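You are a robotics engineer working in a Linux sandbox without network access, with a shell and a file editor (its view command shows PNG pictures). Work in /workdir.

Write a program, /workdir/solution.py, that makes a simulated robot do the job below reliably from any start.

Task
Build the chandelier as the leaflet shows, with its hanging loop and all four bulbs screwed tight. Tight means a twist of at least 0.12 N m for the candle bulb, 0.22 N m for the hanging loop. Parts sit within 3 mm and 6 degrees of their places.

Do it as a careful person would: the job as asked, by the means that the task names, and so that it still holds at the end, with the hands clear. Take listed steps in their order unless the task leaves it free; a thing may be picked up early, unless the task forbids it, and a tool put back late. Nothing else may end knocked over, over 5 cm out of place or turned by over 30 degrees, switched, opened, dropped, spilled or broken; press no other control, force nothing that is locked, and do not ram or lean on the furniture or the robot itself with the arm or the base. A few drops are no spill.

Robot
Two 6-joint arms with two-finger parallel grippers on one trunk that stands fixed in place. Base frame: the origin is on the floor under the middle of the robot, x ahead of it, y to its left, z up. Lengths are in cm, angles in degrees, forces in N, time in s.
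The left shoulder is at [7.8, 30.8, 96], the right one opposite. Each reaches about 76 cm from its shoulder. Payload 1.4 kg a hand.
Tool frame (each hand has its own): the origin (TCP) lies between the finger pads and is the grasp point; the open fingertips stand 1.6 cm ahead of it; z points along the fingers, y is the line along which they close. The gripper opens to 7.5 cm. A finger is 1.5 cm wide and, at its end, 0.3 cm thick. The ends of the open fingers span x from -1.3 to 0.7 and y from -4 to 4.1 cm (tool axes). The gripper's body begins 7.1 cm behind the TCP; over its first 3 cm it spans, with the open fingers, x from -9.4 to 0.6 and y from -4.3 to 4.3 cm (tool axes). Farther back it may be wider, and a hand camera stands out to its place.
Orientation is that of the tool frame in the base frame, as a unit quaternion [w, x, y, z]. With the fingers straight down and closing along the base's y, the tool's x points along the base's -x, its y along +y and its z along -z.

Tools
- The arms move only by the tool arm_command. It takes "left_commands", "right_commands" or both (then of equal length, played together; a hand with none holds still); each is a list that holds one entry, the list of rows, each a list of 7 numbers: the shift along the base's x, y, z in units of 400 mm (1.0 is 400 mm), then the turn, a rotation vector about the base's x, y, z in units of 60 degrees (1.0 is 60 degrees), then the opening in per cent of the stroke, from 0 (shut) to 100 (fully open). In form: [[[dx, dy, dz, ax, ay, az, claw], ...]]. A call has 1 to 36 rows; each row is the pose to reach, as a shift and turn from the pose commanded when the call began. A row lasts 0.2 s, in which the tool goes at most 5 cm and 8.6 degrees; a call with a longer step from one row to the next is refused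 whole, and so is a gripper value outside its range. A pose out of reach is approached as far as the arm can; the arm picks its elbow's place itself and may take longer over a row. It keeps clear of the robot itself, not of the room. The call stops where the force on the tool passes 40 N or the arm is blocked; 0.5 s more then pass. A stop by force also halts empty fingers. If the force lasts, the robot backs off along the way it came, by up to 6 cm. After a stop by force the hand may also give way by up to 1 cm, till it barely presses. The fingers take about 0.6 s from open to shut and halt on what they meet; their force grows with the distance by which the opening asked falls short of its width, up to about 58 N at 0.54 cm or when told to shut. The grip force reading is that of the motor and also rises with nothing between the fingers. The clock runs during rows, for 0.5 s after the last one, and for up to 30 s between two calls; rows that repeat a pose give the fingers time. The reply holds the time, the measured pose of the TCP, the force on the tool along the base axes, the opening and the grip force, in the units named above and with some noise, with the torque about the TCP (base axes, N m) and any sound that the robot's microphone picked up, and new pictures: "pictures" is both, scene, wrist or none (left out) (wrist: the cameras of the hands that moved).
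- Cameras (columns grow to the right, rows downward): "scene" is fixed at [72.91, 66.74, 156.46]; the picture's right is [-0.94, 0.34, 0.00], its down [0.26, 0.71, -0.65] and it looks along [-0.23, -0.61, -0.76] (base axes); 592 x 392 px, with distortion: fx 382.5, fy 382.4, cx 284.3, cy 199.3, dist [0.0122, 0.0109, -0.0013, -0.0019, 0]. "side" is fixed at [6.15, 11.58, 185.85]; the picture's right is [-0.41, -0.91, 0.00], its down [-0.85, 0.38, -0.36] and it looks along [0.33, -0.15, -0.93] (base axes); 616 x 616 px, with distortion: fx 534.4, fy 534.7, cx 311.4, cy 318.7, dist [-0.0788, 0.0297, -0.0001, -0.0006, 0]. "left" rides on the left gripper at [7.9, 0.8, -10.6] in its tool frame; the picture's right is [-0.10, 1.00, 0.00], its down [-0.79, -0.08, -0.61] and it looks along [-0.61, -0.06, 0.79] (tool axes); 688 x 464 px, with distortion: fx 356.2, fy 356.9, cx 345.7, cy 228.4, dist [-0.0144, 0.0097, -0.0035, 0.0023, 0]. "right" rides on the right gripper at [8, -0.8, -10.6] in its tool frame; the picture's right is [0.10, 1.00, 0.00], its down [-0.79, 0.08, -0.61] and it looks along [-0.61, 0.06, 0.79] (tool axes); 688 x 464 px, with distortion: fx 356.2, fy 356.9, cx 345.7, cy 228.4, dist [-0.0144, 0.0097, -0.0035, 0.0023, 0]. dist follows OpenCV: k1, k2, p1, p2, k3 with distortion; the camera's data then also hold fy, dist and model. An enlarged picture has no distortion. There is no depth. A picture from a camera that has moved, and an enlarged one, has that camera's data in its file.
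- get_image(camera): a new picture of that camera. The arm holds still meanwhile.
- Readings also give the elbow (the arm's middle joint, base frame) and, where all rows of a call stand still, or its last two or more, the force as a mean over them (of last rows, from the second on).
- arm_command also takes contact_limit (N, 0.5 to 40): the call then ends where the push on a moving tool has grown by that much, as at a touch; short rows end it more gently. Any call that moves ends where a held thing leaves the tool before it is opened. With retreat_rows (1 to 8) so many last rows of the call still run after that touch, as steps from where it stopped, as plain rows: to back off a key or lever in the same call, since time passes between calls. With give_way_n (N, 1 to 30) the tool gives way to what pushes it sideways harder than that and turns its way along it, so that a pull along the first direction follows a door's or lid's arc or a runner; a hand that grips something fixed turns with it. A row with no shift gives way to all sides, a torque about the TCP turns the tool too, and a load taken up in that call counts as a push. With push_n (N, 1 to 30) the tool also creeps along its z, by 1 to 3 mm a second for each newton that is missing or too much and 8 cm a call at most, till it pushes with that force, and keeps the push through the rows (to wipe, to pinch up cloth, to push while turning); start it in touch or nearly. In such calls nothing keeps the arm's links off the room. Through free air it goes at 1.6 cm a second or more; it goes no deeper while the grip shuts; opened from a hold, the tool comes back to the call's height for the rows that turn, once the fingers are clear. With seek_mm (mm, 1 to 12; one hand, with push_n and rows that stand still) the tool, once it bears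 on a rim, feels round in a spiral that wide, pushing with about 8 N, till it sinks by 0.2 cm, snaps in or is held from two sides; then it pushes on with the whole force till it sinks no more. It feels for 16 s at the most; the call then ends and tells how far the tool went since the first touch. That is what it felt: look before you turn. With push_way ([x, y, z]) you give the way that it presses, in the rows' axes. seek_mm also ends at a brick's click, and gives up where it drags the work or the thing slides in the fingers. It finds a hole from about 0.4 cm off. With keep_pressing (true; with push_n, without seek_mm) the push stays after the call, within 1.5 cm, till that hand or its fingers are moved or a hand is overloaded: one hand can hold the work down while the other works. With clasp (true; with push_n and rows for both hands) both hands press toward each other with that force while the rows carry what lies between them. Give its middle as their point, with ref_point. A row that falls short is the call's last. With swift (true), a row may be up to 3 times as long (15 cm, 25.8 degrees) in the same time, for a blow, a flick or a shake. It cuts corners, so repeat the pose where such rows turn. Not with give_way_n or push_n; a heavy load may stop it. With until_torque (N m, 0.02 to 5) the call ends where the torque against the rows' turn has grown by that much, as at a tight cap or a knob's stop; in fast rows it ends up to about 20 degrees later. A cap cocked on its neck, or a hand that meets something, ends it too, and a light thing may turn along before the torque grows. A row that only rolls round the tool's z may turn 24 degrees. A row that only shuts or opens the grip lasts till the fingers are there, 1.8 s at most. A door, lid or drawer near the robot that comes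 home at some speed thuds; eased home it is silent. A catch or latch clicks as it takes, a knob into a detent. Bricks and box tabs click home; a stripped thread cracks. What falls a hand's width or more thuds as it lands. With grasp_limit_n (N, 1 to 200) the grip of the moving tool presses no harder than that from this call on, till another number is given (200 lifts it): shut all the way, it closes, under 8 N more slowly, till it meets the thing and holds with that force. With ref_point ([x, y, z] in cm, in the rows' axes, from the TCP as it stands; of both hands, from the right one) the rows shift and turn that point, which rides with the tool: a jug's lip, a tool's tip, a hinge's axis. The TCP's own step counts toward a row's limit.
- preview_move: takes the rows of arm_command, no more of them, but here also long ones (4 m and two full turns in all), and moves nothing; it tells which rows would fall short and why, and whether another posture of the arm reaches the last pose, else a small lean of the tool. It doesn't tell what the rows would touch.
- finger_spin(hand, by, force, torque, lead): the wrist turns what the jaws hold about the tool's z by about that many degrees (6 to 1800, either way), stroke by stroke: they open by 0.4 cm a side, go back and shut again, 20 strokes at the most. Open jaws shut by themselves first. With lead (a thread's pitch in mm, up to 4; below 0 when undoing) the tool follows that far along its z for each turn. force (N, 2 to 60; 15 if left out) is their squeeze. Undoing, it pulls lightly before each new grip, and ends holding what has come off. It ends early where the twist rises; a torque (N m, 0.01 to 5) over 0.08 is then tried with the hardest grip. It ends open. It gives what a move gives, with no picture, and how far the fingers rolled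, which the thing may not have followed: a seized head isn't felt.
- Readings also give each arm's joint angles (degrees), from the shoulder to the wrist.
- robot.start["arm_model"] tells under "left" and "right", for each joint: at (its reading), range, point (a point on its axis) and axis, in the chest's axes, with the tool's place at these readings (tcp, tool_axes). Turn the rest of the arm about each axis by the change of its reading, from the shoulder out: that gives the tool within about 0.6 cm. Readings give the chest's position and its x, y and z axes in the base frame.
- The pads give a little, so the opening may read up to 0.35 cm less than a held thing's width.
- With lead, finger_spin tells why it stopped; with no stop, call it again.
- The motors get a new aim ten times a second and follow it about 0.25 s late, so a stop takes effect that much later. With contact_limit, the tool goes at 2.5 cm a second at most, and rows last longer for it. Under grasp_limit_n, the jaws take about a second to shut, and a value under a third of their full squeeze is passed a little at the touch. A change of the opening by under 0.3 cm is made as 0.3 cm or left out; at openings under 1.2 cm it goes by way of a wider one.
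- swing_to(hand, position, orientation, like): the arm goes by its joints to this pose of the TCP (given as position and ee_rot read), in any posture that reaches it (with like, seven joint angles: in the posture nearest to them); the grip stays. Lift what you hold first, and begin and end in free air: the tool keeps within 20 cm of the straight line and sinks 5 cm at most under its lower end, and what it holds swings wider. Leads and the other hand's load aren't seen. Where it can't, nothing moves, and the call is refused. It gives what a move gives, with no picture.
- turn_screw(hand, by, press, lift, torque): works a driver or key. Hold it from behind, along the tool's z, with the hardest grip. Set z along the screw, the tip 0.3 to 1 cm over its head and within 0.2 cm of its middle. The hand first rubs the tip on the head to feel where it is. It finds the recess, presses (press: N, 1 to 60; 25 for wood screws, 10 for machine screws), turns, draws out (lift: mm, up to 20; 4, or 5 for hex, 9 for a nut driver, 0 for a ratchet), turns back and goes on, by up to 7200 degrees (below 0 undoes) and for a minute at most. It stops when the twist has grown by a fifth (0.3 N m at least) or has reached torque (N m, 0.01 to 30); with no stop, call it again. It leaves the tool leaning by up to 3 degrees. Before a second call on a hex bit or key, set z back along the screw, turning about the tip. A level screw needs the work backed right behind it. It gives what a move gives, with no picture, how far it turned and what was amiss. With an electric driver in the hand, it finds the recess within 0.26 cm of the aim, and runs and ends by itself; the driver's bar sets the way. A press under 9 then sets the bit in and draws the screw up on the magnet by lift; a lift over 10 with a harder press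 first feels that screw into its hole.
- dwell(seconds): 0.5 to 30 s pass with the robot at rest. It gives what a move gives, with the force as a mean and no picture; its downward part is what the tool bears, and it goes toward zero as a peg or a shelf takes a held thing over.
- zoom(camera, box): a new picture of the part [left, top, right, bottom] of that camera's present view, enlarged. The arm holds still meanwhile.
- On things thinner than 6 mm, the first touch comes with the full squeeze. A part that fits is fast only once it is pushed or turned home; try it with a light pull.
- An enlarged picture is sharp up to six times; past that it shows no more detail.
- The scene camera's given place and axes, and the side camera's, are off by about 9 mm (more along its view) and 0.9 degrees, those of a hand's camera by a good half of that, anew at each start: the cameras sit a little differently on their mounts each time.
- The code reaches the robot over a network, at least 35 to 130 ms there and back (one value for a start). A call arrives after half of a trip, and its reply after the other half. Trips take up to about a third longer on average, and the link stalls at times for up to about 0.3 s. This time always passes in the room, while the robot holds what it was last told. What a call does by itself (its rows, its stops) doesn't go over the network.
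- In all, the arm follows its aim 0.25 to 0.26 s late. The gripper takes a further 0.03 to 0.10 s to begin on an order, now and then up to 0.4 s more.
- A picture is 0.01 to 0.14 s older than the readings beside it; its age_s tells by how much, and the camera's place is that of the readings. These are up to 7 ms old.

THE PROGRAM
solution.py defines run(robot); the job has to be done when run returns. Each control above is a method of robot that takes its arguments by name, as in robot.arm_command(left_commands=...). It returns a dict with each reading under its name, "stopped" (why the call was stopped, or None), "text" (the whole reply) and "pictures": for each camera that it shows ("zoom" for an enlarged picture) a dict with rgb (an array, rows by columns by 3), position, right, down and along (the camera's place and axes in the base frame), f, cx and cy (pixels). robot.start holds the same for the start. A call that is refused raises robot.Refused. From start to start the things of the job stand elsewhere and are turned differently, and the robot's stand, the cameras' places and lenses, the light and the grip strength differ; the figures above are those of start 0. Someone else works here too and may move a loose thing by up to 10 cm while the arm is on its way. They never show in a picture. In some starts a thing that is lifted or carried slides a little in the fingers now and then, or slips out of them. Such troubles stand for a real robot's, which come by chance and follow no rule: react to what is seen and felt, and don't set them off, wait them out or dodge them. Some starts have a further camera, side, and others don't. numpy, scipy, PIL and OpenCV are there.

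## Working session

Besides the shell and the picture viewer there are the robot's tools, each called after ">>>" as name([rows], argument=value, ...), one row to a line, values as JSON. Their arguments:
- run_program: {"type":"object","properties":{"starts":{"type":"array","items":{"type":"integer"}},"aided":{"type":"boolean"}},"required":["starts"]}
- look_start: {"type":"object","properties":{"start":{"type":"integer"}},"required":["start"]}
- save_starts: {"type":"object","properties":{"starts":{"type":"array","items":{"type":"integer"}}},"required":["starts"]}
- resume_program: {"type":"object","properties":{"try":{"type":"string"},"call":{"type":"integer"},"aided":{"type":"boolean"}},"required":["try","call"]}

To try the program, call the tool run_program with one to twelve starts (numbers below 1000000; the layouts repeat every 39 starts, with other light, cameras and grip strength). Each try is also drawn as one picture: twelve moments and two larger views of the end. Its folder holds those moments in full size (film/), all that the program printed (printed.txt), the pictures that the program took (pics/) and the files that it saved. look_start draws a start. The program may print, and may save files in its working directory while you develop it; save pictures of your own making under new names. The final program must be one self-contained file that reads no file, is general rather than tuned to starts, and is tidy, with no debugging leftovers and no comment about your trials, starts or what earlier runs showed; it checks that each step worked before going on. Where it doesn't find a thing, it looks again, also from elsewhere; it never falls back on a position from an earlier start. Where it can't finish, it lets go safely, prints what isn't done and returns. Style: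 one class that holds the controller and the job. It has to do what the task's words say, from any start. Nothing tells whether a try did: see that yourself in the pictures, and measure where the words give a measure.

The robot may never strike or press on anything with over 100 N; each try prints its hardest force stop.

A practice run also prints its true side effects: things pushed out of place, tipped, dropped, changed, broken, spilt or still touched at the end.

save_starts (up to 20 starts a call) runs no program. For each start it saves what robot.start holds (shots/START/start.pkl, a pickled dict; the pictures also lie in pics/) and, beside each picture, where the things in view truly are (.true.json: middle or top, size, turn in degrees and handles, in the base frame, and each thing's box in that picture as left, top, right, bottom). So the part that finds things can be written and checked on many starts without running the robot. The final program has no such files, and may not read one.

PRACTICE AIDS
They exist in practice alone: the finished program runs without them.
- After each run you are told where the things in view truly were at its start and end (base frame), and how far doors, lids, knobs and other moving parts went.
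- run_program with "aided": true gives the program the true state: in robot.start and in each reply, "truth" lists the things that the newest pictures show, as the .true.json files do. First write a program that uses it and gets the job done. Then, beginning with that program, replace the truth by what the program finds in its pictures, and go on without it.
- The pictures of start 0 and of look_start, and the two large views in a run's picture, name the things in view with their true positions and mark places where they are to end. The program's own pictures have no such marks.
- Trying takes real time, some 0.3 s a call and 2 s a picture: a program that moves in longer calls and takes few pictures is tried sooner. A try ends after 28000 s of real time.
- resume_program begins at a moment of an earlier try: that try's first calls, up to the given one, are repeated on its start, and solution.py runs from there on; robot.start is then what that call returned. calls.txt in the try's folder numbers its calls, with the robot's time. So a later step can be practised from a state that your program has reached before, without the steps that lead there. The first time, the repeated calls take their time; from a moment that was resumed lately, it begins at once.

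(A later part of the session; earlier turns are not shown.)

```bash
cd /workdir; cat src/j_plan.py src/g_room.py
```

```text
    # ------------------------------------------------------------ planning

    def rooms(self, hand, joints, tool_balls, obstacles):
        """For each posture, the room that the arm has to the table's top, to its ends and to each obstacle."""
        arm, table = self.arms[hand], self.table
        centres, radii = arm_balls(hand, joints, arm.errors, tool_balls)
        ends = np.minimum(centres[..., 1] - table.right, table.left - centres[..., 1]) + 1.5
        return np.c_[(centres[..., 2] - table.top - radii).min(1), (ends - radii).min(1),
                     clearances(centres, radii, [arm.trunk, *obstacles])]

    def stand_costs(self, hand, tools, lifts, opening, obstacles, least=0.3, costs=0.0):
        """What it costs the hand to be at each pose, at each of the lifts above it: infinite where it cannot."""
        costs = np.broadcast_to(costs, tools.shape[:-2]).astype(float).ravel()
        flat, balls = tools.reshape(-1, 4, 4), hand_balls(min(opening, STROKE))
        postures = np.zeros((len(lifts), len(flat), 6))
        for lift, joints in zip(lifts, postures):
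            some = np.isfinite(costs)
            joints[some] = readings_for(hand, raised(flat[some], lift), self.arms[hand].errors)
            room = joint_room(joints[some])
            costs[some] += np.where(room > 2, 3 * np.exp(-np.abs(room) / 7) / len(lifts), np.inf)
        for joints in postures:
            some = np.isfinite(costs)
            if some.any():
                rooms = self.rooms(hand, joints[some], balls, obstacles) - least
                rooms[:, 0] += 0.2
                crowding = np.exp(-np.abs(rooms) / 0.6) @ np.r_[1.0, np.full(rooms.shape[1] - 1, 3.0)]
                costs[some] += np.where(rooms.min(1) > 0, crowding, np.inf)
        return costs.reshape(tools.shape[:-2])

    def pick_costs(self, hand, item, frames, obstacles):
        """For a thing at each of these poses: the cost of each grasp, and the opening that it takes."""
        grasps = grasps_of(item.kind)
        tools = frames[..., None, None, None, :, :] @ grasps.tools
        steep = np.where(tools[..., 2, 2] < -0.5, grasps.costs, np.inf)
        costs, openings, width = np.full(steep.shape, np.inf), np.zeros(steep.shape), girth(item.kind, item.frame)
        for extra, least, penalty in ((2.4, 0.3, 0.0), (1.1, 0.3, 1.0), (0.6, -0.15, 8.0)):
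            open_to = np.where(costs > penalty + 1.5, steep + penalty, np.inf)
            if penalty < 2 or costs.min() > penalty:
                these = self.stand_costs(hand, tools, (0, hover_over(item)), width + extra, obstacles, least, open_to)
                costs, openings = np.minimum(costs, these), np.where(these < costs, width + extra, openings)
        return costs, openings

    def ease(self, item, obstacles):
        """The cost of the best grasp of a thing by either hand."""
        return min(self.pick_costs(hand, item, item.frame, obstacles)[0].min() for hand in SIDE)

    def seat_costs(self, hand, place, frame, obstacles):
        """For a seat at this pose and each grasp: the cost, the drop, and the yaw by which the part is turned there."""
        grasps = grasps_of(place.kind)
        tools, opening = frame @ grasps.tools, girth(place.kind, frame) + 1.2
        sensible = np.isfinite(grasps.costs).any(-1, keepdims=True) & (np.abs(TILTS[:, None]) <= 90)
        above = self.stand_costs(hand, tools, [place.mouth + HOVER], opening, obstacles, costs=np.where(sensible, 0, np.inf))
        costs = np.array([self.stand_costs(hand, tools, [drop], opening, obstacles, costs=above) + 0.25 * drop
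                          for drop in place.drops])
        costs, drops = costs.min(0), np.array(place.drops)[costs.argmin(0)]
        if place.kind is ARM:
            return costs, drops, np.zeros(costs.shape)
        best = np.broadcast_to(costs.argmin(-1)[..., None], costs.shape)
        return np.take_along_axis(costs, best, -1), np.take_along_axis(drops, best, -1), YAWS[best] - YAWS

    def others(self, item):
        return [other for other in self.things if other is not item]

    def seat_pose(self, place, site=None):
        """Where a seat is, or would be with the hub at a site."""
        if site is None:
            return self.base_of(place).frame @ place.frame
        return (site @ place.base.frame if place.base else site) @ place.frame

    def built(self, site, sort=None):
        """The chandelier at a site as it stands when the turn of this kind has come."""
        steps = itertools.takewhile(lambda step: step[0].kind is not sort, self.steps)
        return [thing(HUB, site)] + [thing(place.kind, self.seat_pose(place, site)) for step in steps for place in step]

    def choose(self, items, places):
        """The best way to bring one of these parts to one of these empty seats, such that the others stay possible."""
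        sort = places[0].kind
        plans = [[Record(cost=np.inf, item=item, seat=place) for place in places] for item in items]
        for hand in SIDE:
            picks = [self.pick_costs(hand, item, item.frame, self.others(item)) for item in items]
            fixed = [item for item in self.things if item.kind is not sort or item.seat]
            for column, place in enumerate(places if any(np.isfinite(pick[0]).any() for pick in picks) else ()):
                costs, drops, yaws = self.seat_costs(hand, place, self.seat_pose(place), fixed)
                for row, (pick, openings) in enumerate(picks):
                    total = pick + costs + 0.3 * self.arms[hand].parked + (items[row].seat.effort if items[row].seat else 0)
                    total += self.setbacks * (self.random.uniform(0, 1.5, len(YAWS)) + self.random.uniform())
                    best, plan = np.unravel_index(total.argmin(), total.shape), plans[row][column]
                    if total[best] < plan.cost:
                        vars(plan).update(cost=total[best], hand=hand, grasp=grasps_of(sort).tools[best],
                                          opening=openings[best], drop=drops[best], yaw=yaws[best])
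        pairs = zip(*linear_sum_assignment([[min(plan.cost, 40) for plan in row] for row in plans]))
        return min((plans[row][column] for row, column in pairs), key=lambda plan: plan.cost)

    def choose_spot(self, item, places, site, reserved=()):
        """The best way to set a part down elsewhere, from where it can be brought to one of the seats."""
        sort, grasps = item.kind, grasps_of(item.kind)
        later = [other for other in self.others(item) if other is not self.hub and not other.seat] + self.built(site, sort)
        around = later + self.group()
        fixed = [other for other in later if other.kind is not sort]
        picks = {hand: self.pick_costs(hand, item, item.frame, self.others(item)) for hand in SIDE}
        usable = {hand: np.min([self.seat_costs(hand, place, self.seat_pose(place, site), fixed)[0] for place in places], 0)
                  for hand in SIDE}
        hands = [hand for hand in SIDE if np.isfinite(picks[hand][0]).any()]
        rest = min(sort.rests + sort.fallen, key=lambda rest: abs(rest[2, 2] - item.frame[2, 2]))
        turns = about(2, [0.0] if is_round(sort, rest) else YAWS)
        grid = np.mgrid[self.table.near + 7:62:2.0, self.table.right + 9:self.table.left - 9:2.0].reshape(2, -1).T
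        grid = np.c_[grid, np.full(len(grid), TABLE)]
        size = np.linalg.norm(carry(rest, sort.shape.skin)[:, :2], axis=1).max()
        room = clearances(grid[:, None] + 2 * Z, np.array([size]), [*around, *reserved, *self.built(site)]).min(1)
        reach = {hand: np.linalg.norm(grid - foot(hand) * (1, 1, 0) - TABLE * Z, axis=1) for hand in SIDE}
        worth = np.where(room > 1.2, 4 * np.exp(-np.abs(room) / 2), np.inf) + np.linalg.norm(grid - middle_of(item), axis=1) / 40
        for some in (hands, [hand for hand in SIDE if np.isfinite(usable[hand]).any()]):
            worth += np.min([((reach[hand] - 38) / 14) ** 4 for hand in some] or [np.inf], 0)
        best = Record(cost=np.inf)
        for count in range(24):
            spot = worth.argmin()
            if np.isinf(worth[spot]) or best.cost < 6 + count / 2 and count > 3:
                break
            frames = poses(grid[spot], turns) @ rest
            there = {hand: self.pick_costs(hand, item, frames, around)[0] for hand in SIDE}
            onward = np.min([(there[hand] + usable[hand]).reshape(len(frames), -1).min(1) for hand in SIDE], 0)
            for hand in hands:
                put = there[hand] if sort.period else there[hand].min(-1, keepdims=True)
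                total = picks[hand][0] + put + np.minimum(onward, 30)[:, None, None, None] + worth[spot]
                index = np.unravel_index(total.argmin(), total.shape)
                if total[index] < best.cost:
                    spin = 0 if sort.period else YAWS[there[hand][index[:3]].argmin()] - YAWS[index[3]]
                    best = Record(cost=total[index], item=item, hand=hand, grasp=grasps.tools[index[1:]],
                                  opening=picks[hand][1][index[1:]], holder=None,
                                  goal=frames[index[0]] @ pose(axes=turn(Z * spin)))
            worth[np.linalg.norm(grid - grid[spot], axis=1) < 5] = np.inf
        return best

    def choose_strokes(self, sort, frame, obstacles):
        """The hand and tilt that turn a standing part about its axis best, and the yaws that the strokes may take."""
        (point, ahead, width), best = sort.grips[0], Record(cost=np.inf)
        yaws, opening = np.arange(0, 360, 5.0), 2 * np.abs(sort.shape.skin[:, :2]).max() + 1.6
        tilts = np.array([0.0, -8, 8, -16, 16, -25, 25, -35, 35])
        axes = aim(yaws, tilts[:, None])
        tools = poses(carry(frame, point) - ahead * axes[..., 2], axes)
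        for hand in SIDE:
            low = self.stand_costs(hand, tools, [0], opening, obstacles, 0.5)
            entries = self.stand_costs(hand, tools, [4.5], opening, obstacles, costs=low)
            for tilt, costs, entry in zip(tilts, low, entries):
                order = np.roll(np.arange(len(yaws)), -np.isinf(costs).argmax())
                for possible, run in itertools.groupby(order, lambda k: np.isfinite(costs[k])):
                    run = list(run)
                    cost = 100 / len(run) + abs(tilt) / 10 + 0.2 * entry[run].min() + 0.3 * self.arms[hand].parked
                    if possible and len(run) > 8 and cost < best.cost:
                        best = Record(cost=cost, hand=hand, tilt=tilt, opening=opening, low=yaws[run[0]],
                                      high=yaws[run[0]] + 5 * (len(run) - 1), entry=yaws[run[0]] + 5 * entry[run].argmin())
        return best

    def choose_slide(self, site):
        """The best way to slide the hub to a site, and the poses that it passes."""
        hub, best = self.hub, Record(cost=np.inf)
        fixed = [item for item in self.others(hub) if item.kind is ARM or not item.kind.grips]
        step = gap(site, hub.frame)
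        for hand in SIDE:
            pick, openings = self.pick_costs(hand, hub, hub.frame, self.others(hub))
            for angle in wrap(step[5], 90) + np.array([-90, 0, 90]):
                frames = np.array([nudge(hub.frame, np.r_[step[:2], 0, 0, 0, angle] * share) for share in np.linspace(0, 1, 5)])
                total = pick + abs(angle) / 60
                for frame in frames[1:]:
                    total = self.stand_costs(hand, frame @ grasps_of(HUB).tools, (0, 3), 3.4, fixed, 1.0, total)
                index = np.unravel_index(total.argmin(), total.shape)
                if total[index] < best.cost:
                    best = Record(cost=total[index], item=hub, hand=hand, grasp=grasps_of(HUB).tools[index],
                                  opening=openings[index], goal=frames[-1])
        return best

    def choose_site(self):
        """Where to build: clear of what is fixed, within easy reach, and with little to be moved for it."""
        hub, arms = self.hub, self.steps[0]
        x, y, yaw = np.mgrid[self.table.near + 9:52:1.5, -27:27.1:1.5, 0:90:15].reshape(3, -1)
        sites = np.vstack([hub.frame[None], poses(np.c_[x, y, np.full(len(x), TABLE)], about(2, yaw))])
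        spokes = np.array([place.frame[:3, 0] for place in arms])
        balls = np.vstack([(0, 0, 2, 5.2), np.c_[8 * spokes + 4 * Z, [1.5] * 4], np.c_[12.6 * spokes + 3 * Z, [2.7] * 4]])
        centres = balls[:, :3] @ sites[:, :3, :3].transpose(0, 2, 1) + sites[:, None, :3, 3]
        way = sites[:, :3, 3] - hub.frame[:3, 3]
        lane = hub.frame[:3, 3] + 2 * Z + way[:, None] * np.linspace(0.1, 1, 8)[:, None]
        around = self.others(hub)
        movable = np.array([bool(item.kind.grips) and item.kind is not ARM for item in around])
        room, lane_room = clearances(centres, balls[:, 3], around), clearances(lane, np.full(8, 5.2), around)
        lane_room[0] = FIELD_REACH
        tubes = centres[:, 5:, :2]
        reach = np.array([np.linalg.norm(tubes - foot(hand)[:2], axis=2) for hand in SIDE])
        rack = next(item for item in self.things if item.kind is ARM)
        rack_hand = int(rack.frame[1, 3] < 0)
        edge = tubes[..., 0].min(1) - self.table.near
        slack = np.r_[0.0, np.ones(len(x))]
        costs = ((np.maximum(reach.min(0) - 41, 0) / 4) ** 2).sum(1) + ((np.maximum(reach[rack_hand] - 48, 0) / 5) ** 2).sum(1)
        costs += (np.maximum(24 - tubes[..., 0], 0) ** 2).sum(1) / 12 + 3 * np.exp(-np.abs(room[:, ~movable].min(1)) / 1.5)
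        costs += (np.minimum(room - 1.5, lane_room - 1.2)[:, movable] < 0).sum(1) + slack * (3 + np.linalg.norm(way, axis=1) / 20)
        costs[(edge < 1.3 + 1.5 * slack) | (room[:, ~movable].min(1) < 0.5 + slack) | (lane_room[:, ~movable].min(1) < 0.3)] = np.inf
        fixed = [item for item, loose in zip(around, movable) if not loose]
        hand = list(SIDE)[rack_hand]
        picks = [self.pick_costs(hand, item, item.frame, [other for other in fixed if other is not item])[0]
                 for item in fixed if item.kind is ARM]
        best = Record(cost=np.inf, start=None)
        for _ in range(12):
            index = costs.argmin()
            if costs[index] >= best.cost:
                break
            site, cost = sites[index], costs[index]
            costs[(np.linalg.norm(way - way[index], axis=1) < 2.5) & (np.abs(wrap(np.r_[1e3, yaw] - np.r_[1e3, yaw][index], 90)) < 16) & (slack == slack[index])] = np.inf
            built = self.built(site)
            seats = [self.seat_costs(hand, place, self.seat_pose(place, site), fixed + built[:1])[0] for place in arms]
            ways = np.array([[min((pick + seat).min(), 14) for seat in seats] for pick in picks])
            cost += 0.4 * np.maximum(ways[linear_sum_assignment(ways)] - 4, 0).sum()
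            for place in (place for step in self.steps for place in step if cost < best.cost):
                frame = self.seat_pose(place, site)
                if place.twist:
                    standing = [item for item in built + fixed if length(item.frame[:3, 3] - frame[:3, 3]) > 0.1]
                    cost += 0.2 * self.choose_strokes(place.kind, frame, standing).cost
            slide = self.choose_slide(site) if index and cost < best.cost else None
            if cost < best.cost and (not slide or np.isfinite(slide.cost)):
                best = Record(cost=cost, frame=site, start=hub.frame, stays=not index)
        return best
# ---------------------------------------------------------------- room to move

# Balls (x, y, z, radius) that fill the links. A finger's are in rows: z, radius, first x, last x, count.
FINGER_ROWS = ((1.3, 0.2, -0.45, 0.45, 2), (0.6, 0.27, -1.15, 0.45, 3), (-0.3, 0.35, -1.85, 0.35, 3),
               (-1.4, 0.45, -2.8, 0.25, 3), (-2.8, 0.75, -3.8, 0.0, 3), (-4.5, 1.1, -5.6, -0.4, 3), (-5.8, 1.35, -8.2, -0.7, 4))
BODY_BALLS = ([(x, y, -8.3, 1.5) for x in (-8, -5.7, -3.2, -0.9) for y in (-3, -1, 1, 3)]
              + [(-4.45, 0, -11.5, 3.1), (-4.45, 0, -15.5, 3.1), (-8.3, 0, -10.2, 1.6), (8.3, 0, -12, 2.5)]
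              + [(x, 0, -12.5, 0.9) for x in (1, 3, 5)])
LINK_BALLS = (np.array([(0, 0, UPPER_ARM, 5.0)]), np.array([(x, 0, 6, 4.8) for x in (0, 6, 12, 18)], float),
              np.array([(0, 0, 0, 4.6), (3, 0, -WRIST, 3.9), (7, 0, -WRIST, 3.9)]))
PARK = np.array([-45.0, -35.0, 115.0, 75.0, 90.0, 0.0])
YAWS, TILTS = np.arange(-180, 180, 15.0), np.arange(-150, 151, 7.5)


def hand_balls(opening):
    fingers = [(x, side * (opening / 2 + radius), z, radius) for z, radius, first, last, count in FINGER_ROWS
               for x in np.linspace(first, last, count) for side in (1, -1)]
    balls = np.array(fingers + BODY_BALLS)
    balls[:, 3] += 0.04 * np.maximum(-balls[:, 2], 0)
    return balls


def arm_balls(hand, joints, errors, tool_balls):
    """Centres and radii of the balls of an arm for each row of joint readings."""
    frames = foot_error(hand, errors) @ np.array(links(hand, joints + joint_errors(hand, joints, errors, 0.0)))
    balls = (*LINK_BALLS, tool_balls)
    centres = [some[:, :3] @ frame[:, :3, :3].transpose(0, 2, 1) + frame[:, None, :3, 3] for frame, some in zip(frames, balls)]
    return np.concatenate(centres, 1), np.vstack(balls)[:, 3]


def clearances(centres, radii, obstacles):
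    """For each row of balls, the room between them and each obstacle."""
    result = np.full((len(centres), len(obstacles)), FIELD_REACH)
    points = centres.reshape(-1, 3)
    squares, sizes = (points ** 2).sum(1), np.tile(radii, len(centres))
    for k, item in enumerate(obstacles):
        middle = middle_of(item)
        near = np.flatnonzero(squares - 2 * points @ middle + middle @ middle < (item.shape.radius + sizes + 4) ** 2)
        if len(near):
            room = np.full(len(points), FIELD_REACH)
            room[near] = distance_to(item.shape, carry(inverse(item.frame), points[near])) - sizes[near]
            result[:, k] = room.reshape(len(centres), -1).min(1)
    return result


def trunk_for(hand):
    """The robot as this hand has to avoid it: its plate, mast and the arms' feet, and the other arm at rest."""
    centres, radii = arm_balls(OTHER[hand], PARK[None], ERROR_MEAN, hand_balls(STROKE))
    blocks = [((-30, -44, 60), (15.5, 44, 90)), ((-8, -6, 90), (6, 6, 190)),
              ((centres[0] - radii[:, None]).min(0), (centres[0] + radii[:, None]).max(0))]
    blocks += [(foot(side) - (5.5, 5.5, 6), foot(side) + (5.5, 5.5, 5)) for side in SIDE]
    shape = union(*[hull(list(itertools.product(*zip(*block)))) for block in blocks])
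    return Record(shape=shape, frame=np.eye(4))


def grasps_of(sort):
    """The ways to hold a kind, by grip, tilt and yaw: the tool's pose in the thing's frame, and what each costs.

    Where the tip lies aside of the grip, the fingers should close along that line: so the camera sees the tip."""
    if sort.grasps is None:
        axes = aim(YAWS[None, :], TILTS[:, None])
        tools = np.array([poses(np.array(point) - ahead * axes[..., 2], axes) for point, ahead, _ in sort.grips])
        balls = hand_balls(sort.grips[0][2])
        balls[-len(BODY_BALLS):, 3] += 0.9
        centres = balls[:, :3] @ np.swapaxes(tools[..., :3, :3], -1, -2) + tools[..., None, :3, 3]
        room = (distance_to(sort.shape, centres.reshape(-1, 3)).reshape(centres.shape[:-1]) - balls[:, 3]).min(-1)
        costs = np.minimum((TILTS[:, None] / 45) ** 2, 4) + 0.2 * np.arange(len(tools))[:, None, None]
        askew = np.cos(np.radians(YAWS)) ** 2 * (sort.grips[0][0][0] > 0)
        costs = costs + 4 * askew + 12 * (askew > 0.3)
        sort.grasps = Record(tools=tools, costs=np.where(room > -0.3, costs, np.inf), width=sort.grips[0][2])
    return sort.grasps


def girth(sort, frame):
    """The width past which the fingers come down to their grip on a thing at this pose."""
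    return max(sort.grips[0][2], sort.wide * is_upright(frame))


def hover_over(item):
    """How far the hand rises from a thing till its fingers are clear of it."""
    top = carry(item.frame, item.shape.skin)[:, 2].max()
    return float(np.clip(top - carry(item.frame, item.kind.grips[0][0])[2] + 2.8, 4.5, 7.5))


def joint_steps(hand, start, end, stride):
    """Joint angles from start to end, so close that the tool goes a stride (cm) or twice as many degrees at most."""
    tools = links(hand, np.linspace(start, end, 9))[3]
    shift = np.linalg.norm(np.diff(tools[:, :3, 3], axis=0), axis=1).max()
    cosine = ((tools[1:, :3, :3] * tools[:-1, :3, :3]).sum((1, 2)).min() - 1) / 2
    count = 8 * max(shift, np.degrees(np.arccos(min(cosine, 1))) / 2) / stride
    return np.linspace(start, end, int(count) + 2)[1:]


def find_way(hand, start, goal, free, random):
    """Joint angles to pass between two postures, such that free() holds all along; None if there is no way."""
    def grow(tree, target):
        """Extend the tree's nearest branch toward a target. Returns whether it has got there."""
        branch = min(tree, key=lambda branch: length((branch[-1] - target) * (1, 1, 0.9, 0.5, 0.4, 0.3)))
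        steps = joint_steps(hand, branch[-1], target, 0.9)
        count = np.r_[free(steps), False].argmin()
        if count == len(steps) or count > 2:
            tree.append(branch + [target if count == len(steps) else steps[2 * count // 3]])
        return count == len(steps)

    trees = [[start]], [[goal]]
    if grow(trees[0], goal):
        return [goal]
    for attempt in range(500):
        tree, other = trees[attempt % 2], trees[1 - attempt % 2]
        near = tree[random.integers(len(tree))][-1]
        stray = random.normal((0, -0.7, -0.3, 0.3, 0, 0), (0.8, 1, 1.3, 1, 0.6, 1.0)) * random.choice((1.5, 4, 8, 14))
        known = len(tree)
        pull = max(0, random.uniform(-0.5, 0.4)) * (other[0][0] - near)
        grow(tree, np.clip(near + pull + stray, LOWEST + 2, HIGHEST - 2))
        if len(tree) > known and grow(other, tree[-1][-1]):
            way = trees[0][-1] + trees[1][-1][-2::-1]
            break
    else:
        return None
    for _ in range(8 * len(way)):
        first, last = np.sort(random.uniform(-0.3, len(way) - 0.7, 2).clip(0, len(way) - 1))
        ends = [np.array([np.interp(at, range(len(way)), angles) for angles in np.transpose(way)]) for at in (first, last)]
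        if np.ceil(last) - np.floor(first) > 1 and free(joint_steps(hand, *ends, 0.9)).all():
            way = way[:int(np.ceil(first))] + ends + way[int(last) + 1:]
    return way[1:]
```

```bash
cd /workdir; cat src/d_arm.py; cat dev/mock.py; cat dev/tail.py 2>/dev/null || ls dev
```

```text
# ---------------------------------------------------------------- the arms

SIDE = {"left": 1, "right": -1}
OTHER = {"left": "right", "right": "left"}
LOWEST = np.array([-148.0, -88.0, 24.0, -88.0, 2.0, -118.0])
HIGHEST = np.array([173.0, 118.0, 175.0, 88.0, 178.0, 118.0])
UPPER_ARM, FOREARM, WRIST, HAND = 26.4, np.array([24.5, 0.0, 6.0]), 7.41, np.array([4.4, 0.0, 16.62])
STROKE = 7.5
# The joints' stiffness (N m a radian), and how far friction makes them trail (degrees, and degrees per N m of load).
STIFFNESS = np.array([80.0, 80.0, 80.0, 10.0, 10.0, 10.0])
LAG, LAG_BY_LOAD = np.array([0.18, 0.12, 0.23, 0.13, 0.34, 0.22]), np.array([0.0, 0.072, 0.04, 0.316, 0.0, 0.0])
# The errors of an arm: joint zeros (6), shift (3) and tilt (2) of its foot, sag of the pitch joints (3),
# play of the first joint, shift (3) and turn (3) of the camera on its mount.
ERROR_MEAN = np.r_[np.zeros(11), 0.04, 0.1, 0.2, 0.135, np.zeros(6)]
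ERROR_SPREAD = np.r_[0.5, 0.8, 1.2, 1.8, 1.4, 2.2, 0.8, 0.4, 0.5, 0.5, 1.2, 0.03, 0.1, 0.2, 0.02,
                     0.45, 0.45, 0.45, 0.35, 0.35, 0.35]


def about(axis, angles):
    """Rotation matrices about the x (0), y (1) or z (2) axis for an array of angles."""
    angles = np.radians(np.asarray(angles, float))
    result = np.zeros(angles.shape + (3, 3))
    i, j = (axis + 1) % 3, (axis + 2) % 3
    result[..., axis, axis] = 1
    result[..., i, i] = result[..., j, j] = np.cos(angles)
    result[..., j, i] = np.sin(angles)
    result[..., i, j] = -np.sin(angles)
    return result


def poses(places, axes):
    places, axes = np.asarray(places, float), np.asarray(axes, float)
    result = np.zeros(np.broadcast_shapes(places.shape[:-1], axes.shape[:-2]) + (4, 4))
    result[..., :3, :3], result[..., :3, 3], result[..., 3, 3] = axes, places, 1
    return result


def foot(hand):
    return np.array([6.0, 30.0 * SIDE[hand], 96.0])


def links(hand, joints):
    """The frames of upper arm, forearm, wrist and tool for joint angles (any leading dimensions)."""
    q = np.moveaxis(np.asarray(joints, float), -1, 0)
    side = SIDE[hand]
    slew = about(2, -side * q[0])
    upper = slew @ about(1, q[1])
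    fore = upper @ about(1, q[2] - 90)
    wrist = fore @ about(1, q[3] - 90)
    tool = wrist @ about(0, side * (q[4] - 90)) @ about(2, side * q[5]) @ DOWN
    shoulder = foot(hand) + 2.0 * slew[..., 0]
    elbow = shoulder + UPPER_ARM * upper[..., 2]
    pitch = elbow + fore @ FOREARM
    knuckle = pitch - WRIST * wrist[..., 2]
    return poses(shoulder, upper), poses(elbow, fore), poses(pitch, wrist), poses(knuckle + tool @ HAND, tool)


def joints_for(hand, tool):
    """Joint angles for tool poses; past the arm's reach the elbow's angle falls below its range."""
    side = SIDE[hand]
    knuckle = tool[..., :3, 3] - tool[..., :3, :3] @ HAND - foot(hand)
    slew = np.degrees(np.arctan2(knuckle[..., 1], knuckle[..., 0]))
    local = about(2, -slew) @ tool[..., :3, :3] @ DOWN
    pitch = np.arctan2(local[..., 0, 2], local[..., 2, 2])
    yaw = -np.arcsin(np.clip(local[..., 1, 2], -1, 1))
    roll = np.arctan2(local[..., 1, 0], local[..., 1, 1])
    out = np.hypot(knuckle[..., 0], knuckle[..., 1]) - 2.0 + WRIST * np.sin(pitch)
    up = knuckle[..., 2] + WRIST * np.cos(pitch)
    span = np.hypot(out, up)
    cosine = (UPPER_ARM ** 2 + span ** 2 - FOREARM @ FOREARM) / (2 * UPPER_ARM * span)
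    lean = np.arctan2(out, up) - np.arccos(np.clip(cosine, -1, 1))
    fore = np.arctan2(FOREARM[2], FOREARM[0]) - np.arctan2(up - UPPER_ARM * np.cos(lean), out - UPPER_ARM * np.sin(lean))
    angles = np.degrees([lean, fore - lean, pitch - fore, side * yaw, side * roll])
    return np.stack([-side * slew, angles[0], wrap(angles[1]) + 90, wrap(angles[2] + 90), angles[3] + 90, angles[4]], -1)


def joint_room(joints):
    return np.minimum(joints - LOWEST, HIGHEST - joints).min(-1)


def weight_torques(hand, joints):
    """The torques (N m) with which the arm's own weight loads its joints."""
    upper, fore, wrist, tool = links(hand, joints)
    places = [frame[..., :3, 3] for frame in (upper, fore, wrist)] + [tool[..., :3, 3] - tool[..., :3, :3] @ (HAND - 3 * Z)]
    out = [(place * about(2, -SIDE[hand] * joints[..., 0])[..., 0]).sum(-1) * 0.098 for place in places]
    masses = [(1.4, (out[0] + out[1]) / 2), (0.9, (out[1] + out[2]) / 2), (0.4, out[2]), (0.9, out[3])]
    torques = np.zeros(np.shape(joints))
    for k, first in enumerate((0, 1, 3)):
        torques[..., k + 1] = sum(mass * (place - out[k]) for mass, place in masses[first:])
    return torques


def joint_errors(hand, joints, errors, play):
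    """How far the joints truly stand from their readings."""
    return errors[:6] + np.r_[0, errors[11:14], 0, 0] * weight_torques(hand, joints) - np.eye(6)[0] * errors[14] * play


def joint_commands(hand, path, sides, loads):
    """What to command so that the soft joints follow a path from these sides under loads.

    A load is a point in the tool frame and the force (N, for each row or for all) that the tool exerts there."""
    changes = (links(hand, path[:, None] + np.eye(6))[3] - links(hand, path)[3][:, None])[..., :3, :]
    torques = sum(np.degrees((changes @ np.r_[point, 1] * force[..., None, :]).sum(-1)) / 100 for point, force in loads)
    lag = LAG + LAG_BY_LOAD * np.abs(weight_torques(hand, path) - torques)
    return np.clip(path + np.degrees(torques / STIFFNESS) + sides * lag, LOWEST - 1, HIGHEST + 1)


def foot_error(hand, errors):
    return nudge(pose(foot(hand)), np.r_[errors[6:11], 0]) @ pose(-foot(hand))


def true_tool(hand, joints, errors, play=0.0):
    """Where the tool truly is at these joint readings."""
    return foot_error(hand, errors) @ links(hand, joints + joint_errors(hand, joints, errors, play))[3]


def readings_for(hand, tool, errors, play=0.0):
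    """The joint readings at which the tool truly has these poses."""
    joints = joints_for(hand, inverse(foot_error(hand, errors)) @ tool)
    return joints - joint_errors(hand, joints - errors[:6], errors, play)


def aim(yaw, tilt=0.0, lean=0.0):
    """Tool axes: fingers down, tilted forward along the heading yaw, and leant about that heading."""
    return about(2, yaw) @ about(0, lean) @ about(1, -np.asarray(tilt)) @ DOWN


"kinematic dry run of the plan: python mock.py map..."
import sys,pickle,time,os
from build import devsource
exec(devsource())
ALL={q.name:q for q in AT_START+(LEAFLET,RACK,ARM)}
class Rob:
    def __init__(s):
        s.start=pickle.load(open('/workdir/shots/0/start.pkl','rb'));s.st={k:v for k,v in s.start.items() if k!='pictures'};s.b=None
        s.cmd={h:pose(s.st[h+'_position'],Rotation.from_quat(np.roll(s.st[h+'_ee_rot'],-1)).as_matrix()) for h in SIDE}
    def arm_command(s,**k):
        for h in SIDE:
            if h+'_commands' in k:
                rows=np.array(k[h+'_commands'][0]);assert len(rows)<=36
                T=[s.cmd[h]]+[nudge(s.cmd[h],r[:6]*([40]*3+[60]*3)) for r in rows]
                for a,b in zip(T,T[1:]):
                    g=gap(b,a);assert length(g[:3])<=5 and length(g[3:])<=8.6,g
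                s.cmd[h]=T[-1];s.st['t']+=0.2*len(rows)+0.6
                p=s.b.wish if s.b.wish is not None else T[-1]
                s.st[h+'_position']=list(p[:3,3]);s.st[h+'_ee_rot']=list(np.roll(Rotation.from_matrix(p[:3,:3]).as_quat(),1))
                s.st[h+'_opening']=max(rows[-1,6]*.075,s.b.width)
        return dict(s.st,stopped=None,text='')
    def get_image(s,camera,box=None):
        b=s.b;arm=b.arms[camera];L=arm.lens;size=np.array([688,464]);f,c=356.,np.array([345.,228.])
        if box is not None:
            k=688/(box[2]-box[0]);f*=k;c=(c-box[:2])*k
        cam=b.read(camera)@MOUNT[camera];im=np.full((464,688,3),(200,160,110),np.uint8)
        v=Record(f=f,centre=c,size=size,frame=camera_pose(camera,b.joints(camera),arm.errors,arm.play),opening=s.st[camera+'_opening'],mount=nudge(MOUNT[camera],arm.errors[15:]));block_view(v,b.things)
        for t in b.things:
            d=outline(v,t.shape,t.frame,t)
            for p,a in zip(d.pixels,d.across):
                p=p-a*0.9;e=np.array([-a[1],a[0]])*d.scale*0.17
                cv2.line(im,tuple(np.round((p-e)*16).astype(int)),tuple(np.round((p+e)*16).astype(int)),(60,50,40),1,cv2.LINE_AA,4)
        pic=dict(rgb=im,f=f,cx=c[0],cy=c[1],position=cam[:3,3],right=cam[:3,0],down=cam[:3,1],along=cam[:3,2])
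        return dict(s.st,stopped=None,text='',pictures={camera if box is None else 'zoom':pic})
    def zoom(s,camera,box): return s.get_image(camera,box)
VISION=bool(os.environ.get('V'))
class Mock(Dev):
    wish=None;width=0;strokes=0
    def follow(s,hand,path,*a,**k):
        s.wish=links(hand,np.array(path)[-1])[3];return super().follow(hand,path,*a,**k)
    def close_on(s,plan):
        s.width=grasps_of(plan.item.kind).width-.1;super().close_on(plan)
    def grip(s,hand,*a):
        s.wish=s.read(hand);return super().grip(hand,*a)
    def look(s,*a,**k):
        s.pics+=1
        return super().look(*a,**k) if VISION else 1
    if not VISION:
        def sight_loose(s,h,i): s.pics+=1;return True
        def sight_held(s,*a): return True
        def sight_base(s,v,base,*a): return base.frame
        def height_of(s,v,item): return item.frame[2,3]-s.seat_pose(item.seat)[2,3]
        def search(s,*a,**k): pass
    def twist(s,h): return 1.0
    def send(s,hand,tools,**k):
        r=super().send(hand,tools,**k)
        if 'until_torque' in k:
            s.strokes+=1
            if s.strokes%7==0: return 'torque'
def mock(n):
    V,T,err=pickle.load(open(f'/tmp/map{n}.pkl','rb'));del V
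    r=Rob();b=r.b=Mock(r);b.pics=0;b.logf=open(f'/tmp/mock{n}.txt','w');CUR[0]=b
    b.things=[thing(ALL[q],f) for q,f in T]
    full=[t for t in b.things if t.kind is FULL_RACK][0];b.forget(full);rack=thing(RACK,full.frame);b.things+=[rack]+[thing(ARM,rack.frame@p,rack) for p in RACK_PLACES]
    for t in b.things:
        if t.kind is BULB and is_upright(t.frame): t.holder=[u for u in b.things if u.kind is BLOCK][0]
    b.hub=[t for t in b.things if t.kind is HUB][0]
    x0,y0=full.frame[0,3]-7.8,full.frame[1,3]+4.95;b.table=Record(near=x0-7.5,left=y0+39,right=y0-90.5,top=TABLE)
    for h in SIDE: b.arms[h].errors=err[h]
    return b
if __name__=='__main__':
  os.chdir('/tmp')
  for n in sys.argv[1:]:
    b=mock(n);t0=time.process_time()
    try: b.build()
    except BaseException: traceback.print_exc(limit=-3)
    print(n,'calls',b.n,'t',round(b.state['t']),'pics',b.pics,'cpu',round(time.process_time()-t0),'seated',sum(bool(p.part) for st in b.steps for p in st))
# ---- development tail
import pickle,time,os,traceback,functools,sys
np.set_printoptions(precision=2,suppress=True,linewidth=200)
KINDS={k:v for k,v in list(globals().items()) if isinstance(v,Record) and hasattr(v,'rests')}
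class Pk(pickle.Pickler):
    def persistent_id(s,o):
        if isinstance(o,Record):
            for k,v in KINDS.items():
                if o is v: return ('k',k)
                if o is v.shape: return ('s',k)
class Un(pickle.Unpickler):
    def persistent_load(s,p): return KINDS[p[1]] if p[0]=='k' else KINDS[p[1]].shape
def dump_state(b,f):
    for a in b.arms.values(): a.lens.rgb=None;a.lens.maps={}
    Pk(open(f,'wb')).dump({k:v for k,v in vars(b).items() if k not in('robot','logf','state','last_view','prev_views')}|{'state':{k:v for k,v in b.state.items() if k not in('pictures','arm_model','truth')}})
def overlay(view,things):
    im=view.rgb[:,:,::-1].copy();block_view(view,things)
    for t in things:
        d=outline(view,t.shape,t.frame,t)
        for p in d.pixels: cv2.circle(im,tuple(np.round(p*16).astype(int)),13,(0,255,0),-1,cv2.LINE_AA,4)
    return im
def short(x):
    if isinstance(x,Record):
        if hasattr(x,'rests'): return x.name
        if hasattr(x,'rating'): return f'{x.kind.name.split()[-1]}@{middle_of(x)}'
        if hasattr(x,'mouth'): return f'seat:{x.kind.name.split()[-1]}{round(heading((x.base or x).frame[:3,0]))}'
        if hasattr(x,'rgb'): return 'view'
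        return '{'+' '.join(f'{k}={short(v)}' for k,v in vars(x).items() if k not in('lane',))+'}'
    if isinstance(x,np.ndarray) and x.shape==(4,4): return f'<{x[:3,3]} tilt {np.degrees(np.arccos(min(1,abs(x[2,2])))):.0f} yaw {heading(x[:3,0]):.0f}>'
    if isinstance(x,(float,np.floating)): return f'{x:.2f}'
    if isinstance(x,(list,tuple)): return '['+', '.join(short(y) for y in x[:4])+(']' if len(x)<5 else '...]')
    return str(x).replace('\n',' ')[:80]
class Dev(Builder):
    n=0;depth=0;last_view=None
    quiet=0;record=False
    def log(s,*a):
        if s.quiet: return
        s.logf.write(f'{s.n:4d} {s.state["t"]:6.1f} '+' '*s.depth+' '.join(str(x) for x in a)+'\n');s.logf.flush()
    def call(s,control,**k):
        r=super().call(control,**k);s.n+=1
        if s.record:
            with open('replies.pkl','ab') as f: pickle.dump((s.n,control,{**{a:b for a,b in r.items() if a!='truth'},'pictures':{c:{**p,'rgb':cv2.imencode('.png',p['rgb'],[cv2.IMWRITE_PNG_COMPRESSION,1])[1]} for c,p in (r.get('pictures') or {}).items()}}),f)
        more=[l for l in r['text'].split('\n') if l.strip() and 'stops so far' not in l and not l.strip().startswith(('left','right','chest','t:','pictures'))] if control not in('zoom','get_image') else []
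        if more or r.get('stopped'): s.log('!',r.get('stopped'),*more)
        return r
    def look(s,*a,**k):
        v=super().look(*a,**k);v.n=s.n;s.last_view=v;s.prev_views=(getattr(s,'prev_views',[])+[v])[-2:];return v
    def follow(s,hand,path,force=None,*a,**k):
        try: return super().follow(hand,path,force,*a,**k)
        finally:
            arm=s.arms[hand];e=gap(s.read(hand),links(hand,np.array(path)[-1])[3])
            s.log('.',hand[0],len(path),s.tool(hand)[:3,3],'miss',e,'' if force is None else f'F{np.reshape(force,(-1,3))[-1]}',np.array(s.state[hand+'_force']).round(0),f'op {s.state[hand+"_opening"]}',*(['tip',carry(arm.item.frame,arm.item.kind.tip)-getattr(s,'mouth',np.zeros(3))] if arm.item else []))
    def tip_from(s,hand,frame):
        r=super().tip_from(hand,frame);s.log('tip',r);return r
    def tipped(s,hand,frame,lean,shift):
        s.mouth=carry(frame,s.arms[hand].item.kind.tip);return super().tipped(hand,frame,lean,shift)
def wrap_(name,save=False,pic=False,args=True):
    inner=getattr(Dev,name)
    def f(s,*a,**k):
        if save: dump_state(s,f'state_{s.n:04d}_{name}.pkl')
        t0=time.process_time()
        if not name.startswith(('choose','in_the','grip','twist','sight','height','aim')): s.log(name,*[short(x) for x in a if args])
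        s.depth+=1;s.quiet+=name=='choose_site';held={h:x.held for h,x in s.arms.items()};r='EXC'
        try:
            r=inner(s,*a,**k);return r
        except Setback as e: r='SETBACK '+str(e);raise
        finally:
            s.depth-=1;s.quiet-=name=='choose_site';dt=time.process_time()-t0;extra=[]
            if name=='sight_held': extra=[gap(s.arms[a[0]].held,held[a[0]])]
            if name=='sight_loose': extra=[short(a[1]),round(a[1].rating,2)]
            if r is not None or extra: s.log('->',name,short(r),*extra,f'cpu {dt:.1f}' if dt>0.5 else '')
            if pic and s.last_view is not None: cv2.imwrite(f'v{s.last_view.n:04d}_{name}.jpg',np.hstack([cv2.resize(overlay(v,s.things),(688,464)) for v in (s.prev_views if name=='aim_at' else [s.last_view])]))
    setattr(Dev,name,f)
_best_fit=best_fit;CUR=[None]
def best_fit(views,shape,frames,*a,**k):
    r=_best_fit(views,shape,frames,*a,**k)
    if CUR[0] and sys._getframe(1).f_code.co_name not in('polish','discover'): CUR[0].log('fit',sys._getframe(1).f_code.co_name,f'{r[1]:.2f} share {r[2]:.2f}',gap(r[0],frames[0]))
    return r
for _n in('survey','mount','make_room','screw'):
    if hasattr(Dev,_n): wrap_(_n,save=True,args=_n!='mount')
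for _n in('choose','choose_spot','choose_strokes','choose_slide','choose_site','in_the_way','take','insert','set_down','slide_hub','feel_in','comb','find_chandelier','twist','grip','sight_held','finish','inspect','rock','lower'):
    if hasattr(Dev,_n): wrap_(_n,args=_n in('comb',))
for _n in('sight_loose','aim_at','height_of'): wrap_(_n,pic=True,args=False)
def run(robot):
    if robot.start['t']>1: robot.start['pictures']=pickle.load(open('/workdir/shots/0/start.pkl','rb'))['pictures']
    Dev.record=True;b=Dev(robot);b.logf=open('log.txt','w');CUR[0]=b
    if os.path.exists('/workdir/dev/resume.txt') and robot.start['t']>1:
        st=Un(open(open('/workdir/dev/resume.txt').read().strip(),'rb')).load();st.pop('state');vars(b).update(st);b.depth=0
    import builtins;globals()['print']=lambda *a:(b.log('PRINT',*a),builtins.print(*a))
    try: b.build()
    except BaseException: b.log(traceback.format_exc());traceback.print_exc(limit=-2)
    dump_state(b,'state_end.pkl');print('calls',b.n,'cpu',round(time.process_time()),'MB',__import__('resource').getrusage(0).ru_maxrss//1024,'seated',sum(bool(p.part) for st in b.steps for p in st))
_persist=Dev.recover
def _rec(s):
    if s.setbacks>3: raise RuntimeError('dev abort')
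    _persist(s)
Dev.recover=_rec
```

```bash
cd /workdir/dev; cat tz.py; cat ed.py; cat lg.sh; python tz.py '026_start0' 2>&1 | head -40
```

```text
from rp import *
import re
for d in sorted(glob.glob(f'/workdir/runs/{sys.argv[1]}')):
    run=d.split('/')[-1]
    if not os.path.exists(d+'/replies.pkl'): continue
    R=Replay(run,0);out=[];k=0
    for l in open(d+'/log.txt'):
        w=l.split()
        if len(w)>3 and w[2]=='screw': k+=1
        if k==1 and len(w)>3 and w[2]=='.' and 'F[' in l and int(w[4])>20 and 'op 2.' in l or k==1 and 'F[' in l and 'op 3.' in l and int(w[4])>20:
            r=R.rep[int(w[0])][1];h={'l':'left','r':'right'}[w[3]];v=re.findall(r'-?\d+\.\d*',l.split('miss')[1])
            out.append(f"{r[h+'_torque'][2]*100:.0f}/{float(v[5]):.1f}{'S' if r['stopped'] else ''}@{r[h+'_position'][2]%10:.2f}")
    print(run,' '.join(out))
def sub(f,a,b,n=1):
    f='/workdir/src/'+f if '/' not in f else f
    s=open(f).read();assert a in s,(f,a);open(f,'w').write(s.replace(a,b) if n==0 else s.replace(a,b,n))
def between(f,a,b,new):
    f='/workdir/src/'+f if '/' not in f else f
    s=open(f).read();i=s.index(a);j=s.index(b,i) if b else len(s);open(f,'w').write(s[:i]+new+s[j:])
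#!/bin/bash
# lg.sh run from to [all]
awk -v a=$2 -v b=$3 '$1>=a && $1<=b' /workdir/runs/$1/log.txt | grep -v -e ' comb \[hub, arm\]' -e '-> comb True' -e '-> sight_held' -e ' mount $' -e '-> mount False' | if [ -z "$4" ]; then grep -v '^ *[0-9]* *[0-9.]* *\. '; else cat; fi | sed -E 's/ +/ /g; s/\[ /[/g; s/ \]/]/g; s/([ [-])0\./\1./g' | cut -c1-${W:-190}
026_start0 11/0.5@3.44 11/0.4@3.48 6/0.8@3.27 12/0.5@2.93 6/0.8@2.89 11/0.8@2.83 16/1.4@2.88 18/1.5@2.87 71/4.4@2.92 23/-174.0S@2.90 -9/44.7S@2.86 83/4.2@2.78 -1/154.1S@2.84
```

```bash
cd /workdir; ls runs | tail -20; ls runs/026_start0 | grep state
```

```text
024_start5
024_start8
024_start9
025_start0
025_start1
025_start13
025_start2
025_start3
025_start5
025_start8
025_start9
026_start0
026_start11
026_start13
026_start16
026_start2
026_start4
026_start6
026_start7
026_start8
state_0000_survey.pkl
state_0042_make_room.pkl
state_0056_make_room.pkl
state_0069_make_room.pkl
state_0083_make_room.pkl
state_0095_make_room.pkl
state_0095_mount.pkl
state_0118_mount.pkl
state_0142_mount.pkl
state_0162_mount.pkl
state_0184_mount.pkl
state_0209_mount.pkl
state_0234_mount.pkl
state_0255_mount.pkl
state_0275_mount.pkl
state_0296_screw.pkl
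state_0369_mount.pkl
state_0370_screw.pkl
state_0386_mount.pkl
state_0395_screw.pkl
state_0425_mount.pkl
state_0485_screw.pkl
state_end.pkl
```

```bash
cd /workdir/dev; python tz.py '026_start*' 2>&1 | head -40; W=230 ./lg.sh 026_start0 296 345 all
```

```text
026_start0 11/0.5@3.44 11/0.4@3.48 6/0.8@3.27 12/0.5@2.93 6/0.8@2.89 11/0.8@2.83 16/1.4@2.88 18/1.5@2.87 71/4.4@2.92 23/-174.0S@2.90 -9/44.7S@2.86 83/4.2@2.78 -1/154.1S@2.84
026_start11 6/0.2@3.70 9/0.5@3.41 4/0.6@3.22 5/0.9@3.20 7/0.7@3.02 9/0.7@2.92 10/0.8@2.90 14/1.0@2.89 42/2.6@2.85 4/158.5S@2.57 52/3.0@2.89 12/173.7S@2.61 42/2.4@2.84
026_start13 11/0.6@2.99 10/0.6@2.77 12/0.6@2.77 10/0.9@2.70 12/0.9@2.70 12/0.9@2.69 11/0.9@2.71 31/2.3@2.69 8/125.2S@2.86 14/59.5S@2.69
026_start16 7/0.3@3.19 -6/0.5@3.08 9/0.7@2.96 11/0.9@2.84 6/0.9@2.67 8/0.9@2.55 8/0.4@2.56 19/1.1@2.61 52/3.0@2.69 3/-178.5S@2.77 89/5.4@2.56 19/-173.5S@2.74
026_start2 7/0.3@3.48 8/0.4@3.33 13/0.3@3.14 10/0.3@2.97 9/0.0@2.91 6/0.7@2.77 7/0.8@2.79 32/2.0@2.81 3/132.5S@2.82 9/27.4S@2.78
026_start6 9/0.7@3.25 11/0.7@3.20 9/0.8@3.00 10/0.8@3.06 9/1.5@2.86 14/1.2@2.86 6/1.2@2.85 15/1.3@2.89 51/2.8@2.88 21/171.3S@2.90 0/131.0S@2.93 54/2.5@2.78
026_start7 9/0.6@3.41 10/0.4@3.26 9/0.6@3.26 9/0.5@2.96 13/0.3@2.87 12/0.6@2.87 -3/10.6S@2.83 36/1.7@2.79 0/106.9S@2.94 58/3.5@2.79 56/5.8@2.77 5/-175.7S@2.92 51/3.2@2.76
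026_start8 
 296 601.6 fit sight_base .56 share .19 [.27 -.09 -.06 -.08 -.39 .23]
 296 601.6 fit height_of .57 share 1.00 [-.02 -.02 .54 -.2 .2 -.34]
 296 601.6 -> height_of .54 
 296 601.6 -> inspect .54 cpu 1.1
 296 601.6 screw loop@[37.77 -.47 94.5]
 296 601.6 -> choose_strokes {cost=3.65 hand=left tilt=8.00 opening=5.54 low=200.00 high=435.00 entry=315.00} 
 297 607.2 . r 22 [16.89 -42.13 104.52] miss [.12 -.04 .19 -.1 -.08 .17] [3. -. 4.] op 5.27
 298 612.6 . l 22 [37.7 -.24 97.1] miss [-.02 .18 -.46 .64 .58 .14] [-8. 10. -4.] op 5.58
 299 612.6 fit sight_base .66 share .58 [-.1 -.04 .05 -.03 -.06 .03]
 299 612.6 fit height_of .63 share 1.00 [. .03 .59 .23 .49 -.31]
 299 612.6 -> height_of .59 
 300 615.3 . l 8 [37.6 -.38 93.27] miss [-.01 .03 .17 .32 .1 .04] [5. -4. 2.] op 5.58
 301 618.5 . l 13 [37.57 -.66 93.14] miss [.02 -.12 .06 .32 -.31 -.12] [4. -5. 1.] op 5.58
 302 620.4 -> grip 2.78 
 303 630.8 . l 31 [37.9 -.41 93.03] miss [.26 .1 .08 .19 -.02 .54] F[-. -. -2.64] [2. -4. 3.] op 2.78
 303 630.8 -> twist -.12 
 304 631.8 -> grip 5.58 
 305 638.1 . l 29 [37.54 -.64 93.11] miss [.02 -.08 .17 .07 -.47 -.31] [8. -9. 3.] op 5.58
 306 640.1 -> grip 2.78 
 307 648.2 . l 30 [37.99 -.42 93.06] miss [.36 .1 .25 -.1 -.76 .39] F[-. -. -2.64] [6. -6. 5.] op 2.78
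 307 648.2 -> twist -.20 
 308 649.2 -> grip 5.50 
 309 655.6 . l 29 [37.24 -.41 92.93] miss [-.28 .15 .1 .16 .31 -.03] [-5. 4. -2.] op 5.5
 310 657.5 -> grip 2.78 
 311 666.8 . l 29 [38.05 -.38 92.86] miss [.42 .14 .17 .42 -.2 .81] F[-. -. -2.64] [6. -6. 5.] op 2.78
 311 666.8 -> twist -.30 
 312 667.8 -> grip 5.58 
 313 674.1 . l 29 [37.51 -.53 92.67] miss [-. .03 -.02 .2 -.16 .04] [1. -1. -.] op 5.58
 314 676.1 -> grip 2.77 
 315 684.9 . l 29 [37.8 -.44 92.52] miss [.16 .07 -.04 .37 .01 .45] F[-. -. -2.64] [-3. 2. -.] op 2.77
 315 684.9 -> twist .24 
 316 685.9 -> grip 5.57 
 317 692.3 . l 29 [37.48 -.59 92.62] miss [-.03 -.03 .06 .13 -.05 -.43] [7. -7. 2.] op 5.57
 318 694.2 -> grip 2.78 
 319 703.4 . l 29 [38. -.39 92.48] miss [.36 .13 -.02 .42 -.2 .81] F[-. -. -2.64] [5. -4. 3.] op 2.77
 319 703.4 -> twist -.18 
 320 704.3 -> grip 5.57 
 321 710.7 . l 29 [37.39 -.53 92.48] miss [-.12 .03 -.02 .26 .3 -.18] [-1. 1. -2.] op 5.57
 322 712.9 -> grip 2.77 
 323 719.2 . l 29 [37.9 -.34 92.43] miss [.26 .18 -.08 .75 -.04 .79] F[-. -. -2.64] [-4. 5. -1.] op 2.77
 323 719.2 -> twist .33 
 324 720.2 -> grip 5.56 
 325 726.6 . l 29 [37.55 -.69 92.51] miss [.04 -.13 .02 -.1 -.33 -.24] [4. -4. .] op 5.56
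 326 728.5 -> grip 2.77 
 327 738.1 . l 29 [37.91 -.34 92.48] miss [.27 .18 -.03 .66 -.03 1.38] F[-. -. -2.64] [3. -4. 2.] op 2.75
 327 738.1 -> twist -.12 
 328 739.0 -> grip 5.54 
 329 745.4 . l 29 [37.54 -.55 92.52] miss [.03 .01 .02 .01 .02 .12] [3. -3. -.] op 5.54
 330 747.4 -> grip 2.75 
 331 754.9 . l 29 [37.91 -.37 92.46] miss [.28 .15 -.04 .35 -.19 1.51] F[-. -. -2.64] [2. -2. 2.] op 2.74
 331 754.9 -> twist .02 
 332 755.9 -> grip 5.53 
 333 762.2 . l 29 [37.51 -.58 92.55] miss [-. -.02 .05 -.11 -.01 .15] [6. -7. 2.] op 5.53
 334 764.2 -> grip 2.74 
 335 770.6 . l 29 [37.3 -.4 92.53] miss [-.36 .09 .01 .11 1.73 4.37] F[-. -. -2.64] [5. -8. 5.] op 2.78
 335 770.6 -> twist .38 
 336 771.5 -> grip 5.50 
 337 777.9 . l 29 [37.44 -.54 92.43] miss [-.08 .03 -.07 .19 .05 -.1] [-2. 1. -2.] op 5.5
 338 779.8 -> grip 2.86 
 339 781.0 ! stopped in row 3 (left hand): the torque grew by the amount asked; the commanded pose is now the measured one stopped in row 3 (left hand): the torque grew by the amount asked; the commanded pose is now the measured o
 339 781.0 . l 30 [37.36 -.51 92.55] miss [-.35 .46 -.01 4.08 -5.74 -173.96] F[-. -. -2.64] [3. -. 1.] op 2.81
 339 781.0 -> twist .39 
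 340 781.7 . l 1 [37.39 -.45 92.58] miss [.03 .06 .04 -.09 -.13 -.01] F[. . .] [3. -3. 1.] op 2.81
 341 782.7 -> grip 5.51 
 342 783.7 . l 2 [37.55 -.41 92.34] miss [-.02 .1 -.16 .22 .01 -1.22] [4. -4. .] op 5.51
 343 785.6 -> grip 2.83 
 344 791.5 ! stopped in row 25 (left hand): the torque grew by the amount asked; the commanded pose is now the measured one stopped in row 25 (left hand): the torque grew by the amount asked; the commanded pose is now the measured
 344 791.5 . l 30 [36.64 -.05 92.51] miss [-1.04 .39 -.05 .66 2.29 44.7] F[-. -. -2.64] [-1. 1. .] op 2.81
 344 791.5 -> twist -.07 
 345 792.2 . l 1 [36.61 -.01 92.54] miss [.03 .11 .02 .01 .01 .1] F[. . .] [1. -3. -.] op 2.8
```

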